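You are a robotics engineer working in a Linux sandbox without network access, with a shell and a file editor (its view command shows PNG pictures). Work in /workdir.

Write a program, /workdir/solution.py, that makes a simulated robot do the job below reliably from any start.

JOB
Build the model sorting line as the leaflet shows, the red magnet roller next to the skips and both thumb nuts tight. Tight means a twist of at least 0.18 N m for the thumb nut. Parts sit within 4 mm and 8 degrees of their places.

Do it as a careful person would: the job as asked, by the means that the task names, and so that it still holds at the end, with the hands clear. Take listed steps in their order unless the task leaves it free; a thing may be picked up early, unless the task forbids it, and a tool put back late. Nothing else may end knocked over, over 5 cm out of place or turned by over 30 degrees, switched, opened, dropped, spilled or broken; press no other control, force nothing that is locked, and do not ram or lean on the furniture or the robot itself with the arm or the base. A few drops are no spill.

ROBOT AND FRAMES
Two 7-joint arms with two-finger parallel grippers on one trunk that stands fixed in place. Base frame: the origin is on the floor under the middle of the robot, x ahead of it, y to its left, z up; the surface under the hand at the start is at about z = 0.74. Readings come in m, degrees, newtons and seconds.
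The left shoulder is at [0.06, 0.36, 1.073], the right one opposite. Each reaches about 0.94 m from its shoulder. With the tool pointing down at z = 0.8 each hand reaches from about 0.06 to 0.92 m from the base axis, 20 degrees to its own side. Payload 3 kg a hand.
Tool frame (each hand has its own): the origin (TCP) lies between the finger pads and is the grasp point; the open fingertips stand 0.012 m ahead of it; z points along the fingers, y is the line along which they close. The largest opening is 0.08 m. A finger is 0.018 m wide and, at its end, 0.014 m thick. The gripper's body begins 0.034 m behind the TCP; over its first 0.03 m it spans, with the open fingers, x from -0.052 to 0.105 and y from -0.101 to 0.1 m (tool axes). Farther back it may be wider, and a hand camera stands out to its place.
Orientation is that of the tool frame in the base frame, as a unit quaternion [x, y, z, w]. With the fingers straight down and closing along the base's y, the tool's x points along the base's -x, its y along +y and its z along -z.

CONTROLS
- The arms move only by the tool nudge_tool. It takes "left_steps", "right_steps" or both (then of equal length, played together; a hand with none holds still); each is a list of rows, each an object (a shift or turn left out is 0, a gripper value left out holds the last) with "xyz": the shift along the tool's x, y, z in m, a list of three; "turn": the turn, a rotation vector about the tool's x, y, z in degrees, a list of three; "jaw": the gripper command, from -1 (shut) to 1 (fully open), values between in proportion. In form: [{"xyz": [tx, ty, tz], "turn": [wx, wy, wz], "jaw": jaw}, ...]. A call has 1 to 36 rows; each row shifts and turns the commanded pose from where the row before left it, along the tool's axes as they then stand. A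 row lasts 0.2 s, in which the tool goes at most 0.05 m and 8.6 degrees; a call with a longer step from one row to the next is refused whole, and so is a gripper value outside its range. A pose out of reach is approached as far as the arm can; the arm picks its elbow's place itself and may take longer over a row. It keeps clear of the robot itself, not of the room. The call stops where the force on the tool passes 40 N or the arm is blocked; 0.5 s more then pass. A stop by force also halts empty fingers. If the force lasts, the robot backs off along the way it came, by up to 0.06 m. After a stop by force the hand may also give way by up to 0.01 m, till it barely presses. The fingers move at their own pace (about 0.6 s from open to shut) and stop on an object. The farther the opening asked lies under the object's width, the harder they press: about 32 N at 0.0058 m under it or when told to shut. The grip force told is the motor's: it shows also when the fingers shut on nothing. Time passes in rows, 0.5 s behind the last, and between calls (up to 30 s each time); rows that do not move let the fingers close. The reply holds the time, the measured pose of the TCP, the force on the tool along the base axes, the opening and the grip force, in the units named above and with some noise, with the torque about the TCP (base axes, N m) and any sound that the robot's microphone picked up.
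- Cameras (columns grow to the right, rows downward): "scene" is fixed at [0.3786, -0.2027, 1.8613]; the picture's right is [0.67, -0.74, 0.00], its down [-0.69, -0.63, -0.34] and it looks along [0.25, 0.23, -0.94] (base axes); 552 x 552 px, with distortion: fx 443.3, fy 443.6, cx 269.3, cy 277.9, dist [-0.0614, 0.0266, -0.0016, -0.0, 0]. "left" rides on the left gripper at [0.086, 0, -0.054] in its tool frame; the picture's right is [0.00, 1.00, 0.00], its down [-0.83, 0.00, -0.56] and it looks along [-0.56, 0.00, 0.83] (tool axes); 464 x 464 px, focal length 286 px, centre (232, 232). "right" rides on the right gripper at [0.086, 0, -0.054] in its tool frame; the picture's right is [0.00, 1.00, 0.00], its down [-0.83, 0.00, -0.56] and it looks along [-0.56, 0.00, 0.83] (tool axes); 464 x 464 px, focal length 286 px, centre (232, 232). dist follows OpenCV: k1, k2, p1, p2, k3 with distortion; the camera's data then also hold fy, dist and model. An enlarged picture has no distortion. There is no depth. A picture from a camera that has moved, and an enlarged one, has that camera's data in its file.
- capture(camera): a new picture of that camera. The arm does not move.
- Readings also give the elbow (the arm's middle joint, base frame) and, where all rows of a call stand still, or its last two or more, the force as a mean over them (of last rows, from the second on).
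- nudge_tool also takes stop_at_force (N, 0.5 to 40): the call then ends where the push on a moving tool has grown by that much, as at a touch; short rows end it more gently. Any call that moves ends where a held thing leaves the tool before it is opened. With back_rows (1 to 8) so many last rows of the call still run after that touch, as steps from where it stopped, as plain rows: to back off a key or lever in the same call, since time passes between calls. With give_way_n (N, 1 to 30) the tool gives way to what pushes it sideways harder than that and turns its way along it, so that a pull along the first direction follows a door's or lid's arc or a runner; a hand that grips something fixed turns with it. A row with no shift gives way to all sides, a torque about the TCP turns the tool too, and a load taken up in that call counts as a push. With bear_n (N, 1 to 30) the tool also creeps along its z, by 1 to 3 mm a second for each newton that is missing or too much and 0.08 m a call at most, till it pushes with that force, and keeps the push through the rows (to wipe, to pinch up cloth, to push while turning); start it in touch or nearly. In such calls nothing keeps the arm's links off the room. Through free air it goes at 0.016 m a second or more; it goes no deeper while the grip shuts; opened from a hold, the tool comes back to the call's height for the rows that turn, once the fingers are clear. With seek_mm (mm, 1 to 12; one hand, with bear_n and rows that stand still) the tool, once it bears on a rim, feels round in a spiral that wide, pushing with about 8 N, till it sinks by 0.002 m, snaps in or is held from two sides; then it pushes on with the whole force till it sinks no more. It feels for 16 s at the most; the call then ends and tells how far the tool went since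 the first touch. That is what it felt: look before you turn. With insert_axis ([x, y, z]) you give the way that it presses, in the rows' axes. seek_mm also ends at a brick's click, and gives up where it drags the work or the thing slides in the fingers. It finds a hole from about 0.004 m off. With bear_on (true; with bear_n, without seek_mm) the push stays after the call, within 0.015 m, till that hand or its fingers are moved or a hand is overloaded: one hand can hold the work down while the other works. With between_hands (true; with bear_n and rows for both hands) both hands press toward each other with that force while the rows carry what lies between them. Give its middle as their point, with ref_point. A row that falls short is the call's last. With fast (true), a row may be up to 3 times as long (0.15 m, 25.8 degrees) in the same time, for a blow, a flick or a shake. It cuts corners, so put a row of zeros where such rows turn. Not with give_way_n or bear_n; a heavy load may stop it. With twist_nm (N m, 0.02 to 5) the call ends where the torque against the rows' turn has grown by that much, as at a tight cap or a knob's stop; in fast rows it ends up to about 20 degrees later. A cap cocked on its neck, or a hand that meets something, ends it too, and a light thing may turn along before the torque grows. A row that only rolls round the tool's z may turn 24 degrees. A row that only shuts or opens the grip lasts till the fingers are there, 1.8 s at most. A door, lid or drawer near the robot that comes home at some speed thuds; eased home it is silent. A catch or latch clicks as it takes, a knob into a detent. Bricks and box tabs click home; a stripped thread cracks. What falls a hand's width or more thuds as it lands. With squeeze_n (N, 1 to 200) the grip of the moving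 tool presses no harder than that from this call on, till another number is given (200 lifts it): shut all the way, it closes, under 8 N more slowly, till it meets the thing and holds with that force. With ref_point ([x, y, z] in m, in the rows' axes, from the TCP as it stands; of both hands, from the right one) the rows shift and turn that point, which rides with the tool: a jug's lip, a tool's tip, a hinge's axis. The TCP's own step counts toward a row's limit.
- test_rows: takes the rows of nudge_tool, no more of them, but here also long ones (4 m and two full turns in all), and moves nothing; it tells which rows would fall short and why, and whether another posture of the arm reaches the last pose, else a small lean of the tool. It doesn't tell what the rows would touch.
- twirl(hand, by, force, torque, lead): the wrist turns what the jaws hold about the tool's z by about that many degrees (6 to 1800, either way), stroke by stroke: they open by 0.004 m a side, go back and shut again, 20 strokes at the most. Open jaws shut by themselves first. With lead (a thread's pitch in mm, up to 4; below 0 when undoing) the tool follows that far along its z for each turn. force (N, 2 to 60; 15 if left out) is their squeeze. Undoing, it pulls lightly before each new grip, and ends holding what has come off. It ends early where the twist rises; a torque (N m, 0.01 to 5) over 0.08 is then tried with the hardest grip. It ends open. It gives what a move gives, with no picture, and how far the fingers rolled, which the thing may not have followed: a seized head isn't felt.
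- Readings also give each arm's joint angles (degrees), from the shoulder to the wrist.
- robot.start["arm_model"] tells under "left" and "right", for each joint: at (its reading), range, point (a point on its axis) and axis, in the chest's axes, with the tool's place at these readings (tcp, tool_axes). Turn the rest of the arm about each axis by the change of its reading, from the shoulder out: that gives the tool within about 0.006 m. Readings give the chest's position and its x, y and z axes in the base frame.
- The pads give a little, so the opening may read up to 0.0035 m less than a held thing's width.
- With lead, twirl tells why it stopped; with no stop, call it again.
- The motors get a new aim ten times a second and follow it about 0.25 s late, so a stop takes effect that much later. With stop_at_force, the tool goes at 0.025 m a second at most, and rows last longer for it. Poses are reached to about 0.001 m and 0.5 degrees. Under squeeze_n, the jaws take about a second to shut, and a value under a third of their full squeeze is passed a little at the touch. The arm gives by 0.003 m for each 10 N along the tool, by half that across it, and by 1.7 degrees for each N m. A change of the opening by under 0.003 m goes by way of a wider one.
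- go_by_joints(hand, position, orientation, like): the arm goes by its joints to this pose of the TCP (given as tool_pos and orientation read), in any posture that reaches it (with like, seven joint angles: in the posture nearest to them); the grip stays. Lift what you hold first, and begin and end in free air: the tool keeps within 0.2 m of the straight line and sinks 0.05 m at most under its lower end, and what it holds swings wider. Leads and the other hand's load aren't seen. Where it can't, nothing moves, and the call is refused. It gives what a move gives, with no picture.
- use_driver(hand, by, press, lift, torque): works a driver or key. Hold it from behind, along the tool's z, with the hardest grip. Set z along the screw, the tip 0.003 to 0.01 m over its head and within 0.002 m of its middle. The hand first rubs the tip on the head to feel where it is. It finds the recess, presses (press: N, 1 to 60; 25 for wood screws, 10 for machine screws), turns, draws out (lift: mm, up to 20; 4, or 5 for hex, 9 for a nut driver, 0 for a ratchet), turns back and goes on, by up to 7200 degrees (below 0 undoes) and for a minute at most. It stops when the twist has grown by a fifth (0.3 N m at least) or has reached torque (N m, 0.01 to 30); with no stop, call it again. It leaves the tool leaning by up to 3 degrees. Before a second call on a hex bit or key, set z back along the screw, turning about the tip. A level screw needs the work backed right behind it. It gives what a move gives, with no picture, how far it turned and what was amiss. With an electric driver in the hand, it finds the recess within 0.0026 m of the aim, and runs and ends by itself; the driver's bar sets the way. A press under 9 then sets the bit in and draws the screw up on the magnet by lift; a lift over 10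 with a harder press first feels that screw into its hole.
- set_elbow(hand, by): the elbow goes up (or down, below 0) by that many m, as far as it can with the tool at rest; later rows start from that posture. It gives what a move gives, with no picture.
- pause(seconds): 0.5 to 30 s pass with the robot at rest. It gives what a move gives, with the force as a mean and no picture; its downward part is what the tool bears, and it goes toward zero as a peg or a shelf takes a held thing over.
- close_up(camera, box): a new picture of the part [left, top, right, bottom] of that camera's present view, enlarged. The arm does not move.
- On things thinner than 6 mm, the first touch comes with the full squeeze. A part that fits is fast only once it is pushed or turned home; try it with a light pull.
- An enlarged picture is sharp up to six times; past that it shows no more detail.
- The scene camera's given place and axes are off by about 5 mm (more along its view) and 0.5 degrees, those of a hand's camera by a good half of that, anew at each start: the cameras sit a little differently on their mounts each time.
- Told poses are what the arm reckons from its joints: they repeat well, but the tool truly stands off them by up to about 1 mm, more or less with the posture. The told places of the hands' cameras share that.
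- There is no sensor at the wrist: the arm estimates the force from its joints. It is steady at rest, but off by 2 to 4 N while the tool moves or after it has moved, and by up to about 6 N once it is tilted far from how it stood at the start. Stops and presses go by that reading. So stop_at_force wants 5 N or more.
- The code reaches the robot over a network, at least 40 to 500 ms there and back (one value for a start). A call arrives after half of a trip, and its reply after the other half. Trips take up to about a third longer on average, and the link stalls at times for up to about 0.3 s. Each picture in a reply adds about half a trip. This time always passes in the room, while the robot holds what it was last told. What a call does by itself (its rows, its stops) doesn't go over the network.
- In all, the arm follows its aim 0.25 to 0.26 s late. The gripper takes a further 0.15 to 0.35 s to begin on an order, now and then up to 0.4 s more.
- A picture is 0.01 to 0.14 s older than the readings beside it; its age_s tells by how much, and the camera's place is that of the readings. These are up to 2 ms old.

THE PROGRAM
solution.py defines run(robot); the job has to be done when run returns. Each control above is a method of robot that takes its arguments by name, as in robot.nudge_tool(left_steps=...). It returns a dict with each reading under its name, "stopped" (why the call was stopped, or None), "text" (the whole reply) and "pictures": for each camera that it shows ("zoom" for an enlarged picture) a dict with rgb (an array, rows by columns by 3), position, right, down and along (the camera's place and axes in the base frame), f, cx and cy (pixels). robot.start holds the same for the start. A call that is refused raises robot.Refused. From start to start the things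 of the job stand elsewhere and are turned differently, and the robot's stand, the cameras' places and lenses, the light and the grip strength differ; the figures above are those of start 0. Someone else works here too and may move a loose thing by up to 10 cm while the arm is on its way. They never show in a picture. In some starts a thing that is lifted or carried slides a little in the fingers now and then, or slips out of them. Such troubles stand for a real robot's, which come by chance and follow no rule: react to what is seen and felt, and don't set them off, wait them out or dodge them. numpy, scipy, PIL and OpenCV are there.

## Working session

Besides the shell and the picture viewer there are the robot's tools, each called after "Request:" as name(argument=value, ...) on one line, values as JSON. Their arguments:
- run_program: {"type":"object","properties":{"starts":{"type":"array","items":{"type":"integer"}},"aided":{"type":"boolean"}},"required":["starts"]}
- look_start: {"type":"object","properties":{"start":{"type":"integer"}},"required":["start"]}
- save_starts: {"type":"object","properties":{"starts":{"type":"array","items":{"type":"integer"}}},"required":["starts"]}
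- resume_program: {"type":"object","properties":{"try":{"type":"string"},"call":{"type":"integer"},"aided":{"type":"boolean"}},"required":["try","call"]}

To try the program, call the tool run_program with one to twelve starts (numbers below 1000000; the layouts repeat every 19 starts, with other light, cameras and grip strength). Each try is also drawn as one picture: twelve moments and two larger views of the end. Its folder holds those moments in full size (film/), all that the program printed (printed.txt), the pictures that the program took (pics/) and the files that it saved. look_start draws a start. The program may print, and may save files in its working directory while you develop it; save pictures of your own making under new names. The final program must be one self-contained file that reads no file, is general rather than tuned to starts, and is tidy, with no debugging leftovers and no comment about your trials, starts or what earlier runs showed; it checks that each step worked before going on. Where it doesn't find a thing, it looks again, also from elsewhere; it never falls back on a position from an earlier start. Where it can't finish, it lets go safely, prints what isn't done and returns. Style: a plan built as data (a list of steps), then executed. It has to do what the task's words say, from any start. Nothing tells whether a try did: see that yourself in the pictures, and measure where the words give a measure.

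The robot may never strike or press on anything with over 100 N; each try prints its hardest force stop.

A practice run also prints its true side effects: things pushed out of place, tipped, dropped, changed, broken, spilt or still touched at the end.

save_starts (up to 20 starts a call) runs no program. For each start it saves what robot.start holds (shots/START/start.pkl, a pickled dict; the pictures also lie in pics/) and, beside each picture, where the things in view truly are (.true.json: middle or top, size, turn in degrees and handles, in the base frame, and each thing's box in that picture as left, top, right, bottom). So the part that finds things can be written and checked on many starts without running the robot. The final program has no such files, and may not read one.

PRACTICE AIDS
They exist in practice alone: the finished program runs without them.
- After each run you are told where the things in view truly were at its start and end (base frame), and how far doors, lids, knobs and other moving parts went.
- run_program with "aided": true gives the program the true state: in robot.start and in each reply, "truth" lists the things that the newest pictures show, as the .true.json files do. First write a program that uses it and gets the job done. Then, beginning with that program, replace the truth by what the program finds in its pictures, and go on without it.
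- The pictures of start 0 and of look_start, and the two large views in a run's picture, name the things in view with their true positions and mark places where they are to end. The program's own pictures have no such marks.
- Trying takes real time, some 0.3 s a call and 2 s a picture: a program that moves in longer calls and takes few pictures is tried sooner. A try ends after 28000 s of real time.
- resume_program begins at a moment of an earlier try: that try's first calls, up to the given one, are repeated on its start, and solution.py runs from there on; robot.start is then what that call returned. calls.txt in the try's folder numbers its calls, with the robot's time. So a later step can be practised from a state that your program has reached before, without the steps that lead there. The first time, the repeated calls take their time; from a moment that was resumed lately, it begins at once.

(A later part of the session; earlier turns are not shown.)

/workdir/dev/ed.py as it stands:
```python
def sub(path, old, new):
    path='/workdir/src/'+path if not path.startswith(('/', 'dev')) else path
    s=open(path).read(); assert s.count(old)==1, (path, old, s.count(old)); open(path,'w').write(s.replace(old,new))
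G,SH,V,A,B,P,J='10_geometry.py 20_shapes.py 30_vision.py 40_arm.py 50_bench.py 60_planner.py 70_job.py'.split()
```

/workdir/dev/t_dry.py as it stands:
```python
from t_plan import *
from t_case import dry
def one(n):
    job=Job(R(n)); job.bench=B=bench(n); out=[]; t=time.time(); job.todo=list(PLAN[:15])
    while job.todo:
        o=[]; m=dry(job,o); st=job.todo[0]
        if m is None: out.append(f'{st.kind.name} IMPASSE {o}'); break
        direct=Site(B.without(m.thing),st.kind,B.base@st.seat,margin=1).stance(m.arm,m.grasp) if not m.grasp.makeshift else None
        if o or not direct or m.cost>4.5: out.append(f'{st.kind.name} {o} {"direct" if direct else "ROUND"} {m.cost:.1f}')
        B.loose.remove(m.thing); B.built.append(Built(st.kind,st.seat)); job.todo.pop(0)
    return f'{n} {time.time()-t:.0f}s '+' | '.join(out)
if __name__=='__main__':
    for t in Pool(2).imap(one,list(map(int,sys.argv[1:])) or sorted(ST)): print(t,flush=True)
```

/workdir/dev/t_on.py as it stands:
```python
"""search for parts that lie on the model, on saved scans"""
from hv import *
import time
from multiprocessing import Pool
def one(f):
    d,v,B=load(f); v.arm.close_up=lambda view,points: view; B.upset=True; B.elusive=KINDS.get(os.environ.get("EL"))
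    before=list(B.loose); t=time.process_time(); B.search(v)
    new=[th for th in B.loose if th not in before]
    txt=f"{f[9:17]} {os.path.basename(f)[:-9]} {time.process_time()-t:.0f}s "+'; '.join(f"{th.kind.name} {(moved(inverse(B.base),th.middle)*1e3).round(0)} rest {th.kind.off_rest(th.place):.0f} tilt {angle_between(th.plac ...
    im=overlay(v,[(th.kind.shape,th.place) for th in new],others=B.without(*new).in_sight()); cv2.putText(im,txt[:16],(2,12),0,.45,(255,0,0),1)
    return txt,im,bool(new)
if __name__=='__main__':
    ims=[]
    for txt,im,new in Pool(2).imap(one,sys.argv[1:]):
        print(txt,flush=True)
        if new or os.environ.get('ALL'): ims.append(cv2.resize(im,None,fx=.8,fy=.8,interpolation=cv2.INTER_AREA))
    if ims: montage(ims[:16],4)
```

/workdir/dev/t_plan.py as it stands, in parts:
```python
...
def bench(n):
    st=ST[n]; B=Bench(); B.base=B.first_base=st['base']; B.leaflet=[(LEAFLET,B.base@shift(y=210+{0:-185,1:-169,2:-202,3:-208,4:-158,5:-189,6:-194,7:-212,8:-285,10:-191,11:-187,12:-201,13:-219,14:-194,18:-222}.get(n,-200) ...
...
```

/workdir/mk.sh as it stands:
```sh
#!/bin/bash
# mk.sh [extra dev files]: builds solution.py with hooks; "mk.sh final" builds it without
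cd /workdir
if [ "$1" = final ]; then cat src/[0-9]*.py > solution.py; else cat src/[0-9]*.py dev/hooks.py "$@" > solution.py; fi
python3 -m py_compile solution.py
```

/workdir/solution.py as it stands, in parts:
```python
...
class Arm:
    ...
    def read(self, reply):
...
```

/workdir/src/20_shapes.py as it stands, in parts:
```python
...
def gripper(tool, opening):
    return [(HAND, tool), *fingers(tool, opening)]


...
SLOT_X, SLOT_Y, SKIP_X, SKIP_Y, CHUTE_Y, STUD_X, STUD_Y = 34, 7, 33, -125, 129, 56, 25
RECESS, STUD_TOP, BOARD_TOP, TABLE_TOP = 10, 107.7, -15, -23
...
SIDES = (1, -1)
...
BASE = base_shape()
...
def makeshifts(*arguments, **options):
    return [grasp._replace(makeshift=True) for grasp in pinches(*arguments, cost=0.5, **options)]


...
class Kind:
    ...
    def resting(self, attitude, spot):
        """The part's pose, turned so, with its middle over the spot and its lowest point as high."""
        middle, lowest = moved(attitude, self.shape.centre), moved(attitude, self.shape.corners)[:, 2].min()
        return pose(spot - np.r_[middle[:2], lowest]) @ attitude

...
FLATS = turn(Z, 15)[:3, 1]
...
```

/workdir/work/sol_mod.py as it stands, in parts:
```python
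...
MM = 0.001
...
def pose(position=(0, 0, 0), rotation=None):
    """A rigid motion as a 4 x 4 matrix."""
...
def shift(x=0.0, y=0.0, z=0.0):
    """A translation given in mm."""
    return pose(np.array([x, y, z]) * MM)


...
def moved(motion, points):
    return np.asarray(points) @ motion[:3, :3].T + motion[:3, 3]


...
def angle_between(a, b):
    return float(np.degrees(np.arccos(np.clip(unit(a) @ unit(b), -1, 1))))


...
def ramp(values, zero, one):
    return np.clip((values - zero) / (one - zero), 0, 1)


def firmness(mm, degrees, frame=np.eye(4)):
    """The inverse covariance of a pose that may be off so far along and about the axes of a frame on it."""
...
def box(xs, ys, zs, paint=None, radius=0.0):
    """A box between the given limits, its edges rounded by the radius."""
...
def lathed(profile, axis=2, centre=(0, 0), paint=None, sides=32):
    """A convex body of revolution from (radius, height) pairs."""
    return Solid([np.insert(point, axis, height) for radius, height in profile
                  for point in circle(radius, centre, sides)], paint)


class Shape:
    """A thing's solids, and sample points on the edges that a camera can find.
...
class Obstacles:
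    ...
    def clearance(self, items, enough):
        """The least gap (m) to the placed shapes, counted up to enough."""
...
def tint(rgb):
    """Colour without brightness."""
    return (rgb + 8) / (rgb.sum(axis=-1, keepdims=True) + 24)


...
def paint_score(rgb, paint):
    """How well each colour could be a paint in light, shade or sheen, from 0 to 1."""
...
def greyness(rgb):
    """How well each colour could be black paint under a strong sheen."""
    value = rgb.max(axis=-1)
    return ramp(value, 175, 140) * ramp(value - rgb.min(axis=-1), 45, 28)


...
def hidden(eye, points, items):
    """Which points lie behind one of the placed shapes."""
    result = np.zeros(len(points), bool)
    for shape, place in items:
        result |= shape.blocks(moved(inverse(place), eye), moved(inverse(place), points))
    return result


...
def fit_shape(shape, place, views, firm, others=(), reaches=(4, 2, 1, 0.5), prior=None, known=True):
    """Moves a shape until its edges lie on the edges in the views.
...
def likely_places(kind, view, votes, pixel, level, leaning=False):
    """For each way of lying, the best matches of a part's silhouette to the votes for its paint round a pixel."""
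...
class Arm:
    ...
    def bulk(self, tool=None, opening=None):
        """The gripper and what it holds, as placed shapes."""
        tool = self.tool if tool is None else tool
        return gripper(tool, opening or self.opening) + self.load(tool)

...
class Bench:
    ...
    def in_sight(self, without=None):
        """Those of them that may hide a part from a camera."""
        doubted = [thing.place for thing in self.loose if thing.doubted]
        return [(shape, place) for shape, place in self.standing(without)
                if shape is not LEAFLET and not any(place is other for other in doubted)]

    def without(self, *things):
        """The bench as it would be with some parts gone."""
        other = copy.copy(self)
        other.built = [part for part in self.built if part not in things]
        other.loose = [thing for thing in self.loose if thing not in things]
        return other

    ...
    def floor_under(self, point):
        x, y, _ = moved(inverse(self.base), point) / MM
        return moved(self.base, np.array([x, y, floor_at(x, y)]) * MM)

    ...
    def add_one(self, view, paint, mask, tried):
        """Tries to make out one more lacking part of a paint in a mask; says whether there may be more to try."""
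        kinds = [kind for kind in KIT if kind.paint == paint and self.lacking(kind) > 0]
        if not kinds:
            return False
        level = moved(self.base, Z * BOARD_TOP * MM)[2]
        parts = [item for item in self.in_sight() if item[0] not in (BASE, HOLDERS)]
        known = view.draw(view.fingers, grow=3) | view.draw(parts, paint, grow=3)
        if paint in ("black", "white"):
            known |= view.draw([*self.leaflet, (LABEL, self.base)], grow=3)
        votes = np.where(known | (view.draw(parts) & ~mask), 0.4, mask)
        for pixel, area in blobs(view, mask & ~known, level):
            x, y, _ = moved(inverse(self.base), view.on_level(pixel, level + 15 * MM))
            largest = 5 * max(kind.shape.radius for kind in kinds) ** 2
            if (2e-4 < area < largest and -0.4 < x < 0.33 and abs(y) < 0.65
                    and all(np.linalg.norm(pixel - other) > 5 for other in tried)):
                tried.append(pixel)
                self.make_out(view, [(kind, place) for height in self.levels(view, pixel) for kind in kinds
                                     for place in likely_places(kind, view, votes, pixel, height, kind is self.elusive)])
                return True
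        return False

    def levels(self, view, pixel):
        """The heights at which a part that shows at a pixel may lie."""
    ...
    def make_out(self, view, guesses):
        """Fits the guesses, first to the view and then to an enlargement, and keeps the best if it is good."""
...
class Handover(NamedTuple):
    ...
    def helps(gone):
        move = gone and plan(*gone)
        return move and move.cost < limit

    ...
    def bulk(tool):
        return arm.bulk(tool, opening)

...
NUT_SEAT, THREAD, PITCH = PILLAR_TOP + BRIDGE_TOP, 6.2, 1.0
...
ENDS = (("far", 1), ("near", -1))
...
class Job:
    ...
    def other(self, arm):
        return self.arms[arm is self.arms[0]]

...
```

```bash
cd /workdir; ./mk.sh final; awk 'length>120' solution.py | wc -l; awk 'length>125 {print FILENAME": "FNR": "length}' src/*.py; python3 -m pyflakes solution.py 2>&1 | head; python3 - <<'E'
import ast,re,collections
s=open('solution.py').read(); t=ast.parse(s)
names=[n.name for n in ast.walk(t) if isinstance(n,(ast.FunctionDef,ast.ClassDef))]+[x.id for n in t.body if isinstance(n,ast.Assign) for tg in n.targets for x in ast.walk(tg) if isinstance(x,ast.Name)]
names+=[x.attr for x in ast.walk(t) if isinstance(x,ast.Attribute) and isinstance(x.ctx,ast.Store)]
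print([n for n in set(names) if len(re.findall(r'\b'+n+r'\b',s))<2])
E
./mk.sh
```

```text
27
src/20_shapes.py: 202: 128
src/30_vision.py: 64: 130
src/30_vision.py: 281: 126
src/50_bench.py: 118: 126
src/50_bench.py: 127: 127
src/60_planner.py: 252: 126
src/70_job.py: 95: 126
python3.13: No module named pyflakes
['run']
```

```bash
cd /workdir; awk 'length>120 {print FILENAME":"FNR":"$0}' src/*.py
```

```text
src/20_shapes.py:51:    studs = [lathed([(3, 0), (3, STUD_TOP - 1.5), (1.7, STUD_TOP)], centre=(side * STUD_X, STUD_Y), paint="steel", sides=24)
src/20_shapes.py:57:    return Shape([box((-72, 72), (-155, 155), (BOARD_TOP, 0), "slate"), *studs, *frames], rims, steps=steps, spacing=2 * MM)
src/20_shapes.py:176:             + [box((-27, 27), (side * 19.3, side * 22), (0, 40)) for side in SIDES] + [box((-27, 27), (-22, 22), (0, 3))])
src/20_shapes.py:202:    + [grasp for closing in (X, Y) for height, pitches in ((14, range(0, 140, 15)), (30, (60, 75, 90, 105)), (45, (60, 75, 90)))
src/20_shapes.py:214:    Shape([box((-70, 70), (-12.9, 12.9), (0, BRIDGE_TOP), "teal"), box((-17, 17), (-12, 12), (BRIDGE_TOP, 26), "black", 3),
src/20_shapes.py:231:    + makeshifts([(0, 0, 1.5), (0, 0, -1)], FLATS, 29, Z) + makeshifts([FLATS * 6 + Z * 8], Z, 16, -FLATS, pitches=(0,)))
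src/30_vision.py:59:        return ramp(brighter, 0.05, 0.3) * (greyness(outside) if known and face == "black" else paint_score(outside, face))
src/30_vision.py:64:        unlike = np.maximum(ramp(abs(brighter), 0.1, 0.4), ramp(np.linalg.norm(tint(outside) - tint(inside), axis=-1), 0.04, 0.1))
src/30_vision.py:160:        keep = ~shape.blocks(eye, points + (outward * 0.05 - sight) * MM + shape.first[chosen] * rim[:, None] * 0.1 * MM)
src/30_vision.py:281:        alike = [np.einsum("ij,kij->k", other[:3, :3], attitude[:3, :3] @ twins).max() for way, other in found if way == rest]
src/40_arm.py:109:        count = 1 + int(max(np.linalg.norm(offset) / 0.029, (abs(yaw) + angle_between(start[:3, 2], goal[:3, 2])) / 8.3))
src/40_arm.py:160:                  orientation=Rotation.from_matrix(goal[:3, :3]).as_quat().tolist(), like=self.easy_joints or self.joints)
src/50_bench.py:118:                rough = fit_shape(BASE, shift(offset) @ place, [view], firmness(20, (1, 1, 10)), reaches=(16, 10, 6, 3, 2, 1))
src/50_bench.py:127:        face = cv2.remap(view.smooth.mean(axis=2), np.float32(pixels), None, cv2.INTER_LINEAR, borderMode=cv2.BORDER_REPLICATE)
src/50_bench.py:133:        """Measures the base again, for it has a little play between its stops; says False if it is clearly not there."""
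src/50_bench.py:180:                                     for place in likely_places(kind, view, votes, pixel, height, kind is self.elusive)])
src/50_bench.py:255:        best = max((fit_shape(kind.shape, start, [close], firm, others) for start in starts), key=lambda fit: fit.evidence)
src/60_planner.py:136:    """An arm, the pose of its shut fingertips on a loose part, and a step that takes the part into the open; or None."""
src/60_planner.py:213:    """As few of the near parts as have to be gone for a plan to cost less than the limit; none if that does not help."""
src/60_planner.py:252:        if obstacles.clearance(bulk(start), MM) > 0 and all(obstacles.clearance(bulk(tool), room) >= room for tool in across):
src/70_job.py:29:    *(Step(7, "tighten", NUT, f"on the {end} stud", shift(side * STUD_X, STUD_Y, NUT_SEAT), THREAD) for end, side in ENDS),
src/70_job.py:82:        """Points an open hand's camera at a point, at another slant if the reach demands it; says if that could be done."""
src/70_job.py:95:        """Finds the base with each camera, calibrates the camera on it, makes the arms agree on it, and finds the leaflet."""
src/70_job.py:145:            return round(3 * hidden(eye, moved(thing.place, thing.kind.shape.corners), self.bench.in_sight(thing)).mean())
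src/70_job.py:181:        near = {np.linalg.norm(other.middle - spots, axis=1).min(): other for other in bench.loose if other not in things}
src/70_job.py:280:            fit = fit_shape(shape, place, [close], firmness(2, 1, pose(shape.centre)), gripper(giver.tool, giver.opening))
src/70_job.py:422:                    expected = kind.resting(pose(rotation=place[:3, :3]), bench.floor_under(moved(place, kind.shape.centre)))
```

```bash
cd /workdir; export OMP_NUM_THREADS=1 OPENBLAS_NUM_THREADS=1; cp -r src work/src_034; python3 - <<'E'
import sys; sys.path.insert(0,'dev')
from ed import *
sub(SH,'''    studs = [lathed([(3, 0), (3, STUD_TOP - 1.5), (1.7, STUD_TOP)], centre=(side * STUD_X, STUD_Y), paint="steel", sides=24)
             for side in SIDES]
''','''    plate = box((-72, 72), (-155, 155), (BOARD_TOP, 0), "slate")
    profile = [(3, 0), (3, STUD_TOP - 1.5), (1.7, STUD_TOP)]
    studs = [lathed(profile, centre=(side * STUD_X, STUD_Y), paint="steel", sides=24) for side in SIDES]
''')
sub(SH,'Shape([box((-72, 72), (-155, 155), (BOARD_TOP, 0), "slate"), *studs, *frames], rims','Shape([plate, *studs, *frames], rims')
sub(SH,''' for side in SIDES] + [box((-27, 27), (-22, 22), (0, 3))])''',''' for side in SIDES]
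             + [box((-27, 27), (-22, 22), (0, 3))])''')
sub(SH,'''    + [grasp for closing in (X, Y) for height, pitches in (''','''    + [grasp for closing in (X, Y)
       for height, pitches in (''')
sub(SH,'''"teal"), box((-17, 17)''','''"teal"),
           box((-17, 17)''')
sub(SH,'''FLATS, 29, Z) + makeshifts([FLATS * 6''','''FLATS, 29, Z)
    + makeshifts([FLATS * 6''')
sub(V,'''        return ramp(brighter, 0.05, 0.3) * (greyness(outside) if known and face == "black" else paint_score(outside, face))
''','''        match = greyness(outside) if known and face == "black" else paint_score(outside, face)
        return match * ramp(brighter, 0.05, 0.3)
''')
sub(V,'''        unlike = np.maximum(ramp(abs(brighter), 0.1, 0.4), ramp(np.linalg.norm(tint(outside) - tint(inside), axis=-1), 0.04, 0.1))
''','''        tinted = np.linalg.norm(tint(outside) - tint(inside), axis=-1)
        unlike = np.maximum(ramp(abs(brighter), 0.1, 0.4), ramp(tinted, 0.04, 0.1))
''')
sub(V,'''points + (outward * 0.05 - sight) * MM + shape.first[chosen] * rim[:, None] * 0.1 * MM)''','''points + (outward * 0.05 - sight + shape.first[chosen] * rim[:, None] * 0.1) * MM)''')
sub(V,'''        alike = [np.einsum("ij,kij->k", other[:3, :3], attitude[:3, :3] @ twins).max() for way, other in found if way == rest]
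''','''        others = [other[:3, :3] for way, other in found if way == rest]
        alike = [np.einsum("ij,kij->k", other, attitude[:3, :3] @ twins).max() for other in others]
''')
sub(A,'''        count = 1 + int(max(np.linalg.norm(offset) / 0.029, (abs(yaw) + angle_between(start[:3, 2], goal[:3, 2])) / 8.3))
''','''        turning = abs(yaw) + angle_between(start[:3, 2], goal[:3, 2])
        count = 1 + int(max(np.linalg.norm(offset) / 0.029, turning / 8.3))
''')
sub(A,'''as_quat().tolist(), like=self''','''as_quat().tolist(),
                  like=self''')
sub(B,'''                rough = fit_shape(BASE, shift(offset) @ place, [view], firmness(20, (1, 1, 10)), reaches=(16, 10, 6, 3, 2, 1))
''','''                rough = fit_shape(BASE, shift(offset) @ place, [view], firmness(20, (1, 1, 10)),
                                  reaches=(16, 10, 6, 3, 2, 1))
''')
sub(B,'''None, cv2.INTER_LINEAR, borderMode=cv2.BORDER_REPLICATE)''','''None, cv2.INTER_LINEAR,
                         borderMode=cv2.BORDER_REPLICATE)''')
sub(B,'for it has a little play between its stops; says False if it is clearly not there.','for it has a little play between its stops; says False if it is not there.')
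sub(B,'''                self.make_out(view, [(kind, place) for height in self.levels(view, pixel) for kind in kinds
                                     for place in likely_places(kind, view, votes, pixel, height, kind is self.elusive)])
''','''                guesses = [(kind, place) for height in self.levels(view, pixel) for kind in kinds
                           for place in likely_places(kind, view, votes, pixel, height, kind is self.elusive)]
                self.make_out(view, guesses)
''')
sub(B,'''        best = max((fit_shape(kind.shape, start, [close], firm, others) for start in starts), key=lambda fit: fit.evidence)
''','''        fits = [fit_shape(kind.shape, start, [close], firm, others) for start in starts]
        best = max(fits, key=lambda fit: fit.evidence)
''')
sub(P,'An arm, the pose of its shut fingertips on a loose part, and a step that takes the part into the open; or None.','An arm, the pose of its shut fingertips on a loose part, and a step that draws it into the open; or None.')
sub(P,'As few of the near parts as have to be gone for a plan to cost less than the limit; none if that does not help.','As few of the near parts as have to be gone for a plan to cost less than the limit; none if nothing helps.')
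sub(P,'''        if obstacles.clearance(bulk(start), MM) > 0 and all(obstacles.clearance(bulk(tool), room) >= room for tool in across):
''','''        risen_clear = obstacles.clearance(bulk(start), MM) > 0
        if risen_clear and all(obstacles.clearance(bulk(tool), room) >= room for tool in across):
''')
sub(J,'''NUT_SEAT), THREAD) for end, side in ENDS),''','''NUT_SEAT), THREAD)
      for end, side in ENDS),''')
sub(J,"at another slant if the reach demands it; says if that could be done.","at another slant if the reach demands it; says if it could.")
sub(J,"Finds the base with each camera, calibrates the camera on it, makes the arms agree on it, and finds the leaflet.","Calibrates each camera on the base, makes the two arms agree on where that is, and finds the leaflet.")
sub(J,'''            return round(3 * hidden(eye, moved(thing.place, thing.kind.shape.corners), self.bench.in_sight(thing)).mean())
''','''            corners = moved(thing.place, thing.kind.shape.corners)
            return round(3 * hidden(eye, corners, self.bench.in_sight(thing)).mean())
''')
sub(J,'''        near = {np.linalg.norm(other.middle - spots, axis=1).min(): other for other in bench.loose if other not in things}
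''','''        near = {np.linalg.norm(other.middle - spots, axis=1).min(): other for other in bench.without(*things).loose}
''')
sub(J,'''            fit = fit_shape(shape, place, [close], firmness(2, 1, pose(shape.centre)), gripper(giver.tool, giver.opening))
''','''            giving = gripper(giver.tool, giver.opening)
            fit = fit_shape(shape, place, [close], firmness(2, 1, pose(shape.centre)), giving)
''')
sub(J,'''                    expected = kind.resting(pose(rotation=place[:3, :3]), bench.floor_under(moved(place, kind.shape.centre)))
''','''                    below = bench.floor_under(moved(place, kind.shape.centre))
                    expected = kind.resting(pose(rotation=place[:3, :3]), below)
''')
E
awk 'length>120 {print FILENAME":"FNR":"$0}' src/*.py; ./mk.sh; cd dev; NOM=1 python3 t_dry.py 2 18; cd ..; EL="feed chute" python3 dev/t_on.py runs/033_start133/dbg/042_123_scan.pkl; python3 dev/t_on.py runs/033_start133/dbg/012_27_scan.pkl
```

```text
2 21s feed chute ['take pillar'] direct 5.0
18 25s yellow skip ['take pillar'] direct 1.1
start133 042_123 5s feed chute [196. -36.  17.] rest 29 tilt 79
start133 012_27 15s side frame [178. 293.  15.] rest 1 tilt 1; side frame [122. 293.  15.] rest 1 tilt 1; red magnet roller [ 24. 331.   0.] rest 10 tilt 10; black roller [ 23. 215.   9.] rest 10 tilt 10; black roller [ 24. 252.   2.] rest 16 tilt 16; black roller [ 22. 369.   7.] rest 5 tilt 5; black roller [ 23. 292.   3.] rest 5 tilt 5
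```

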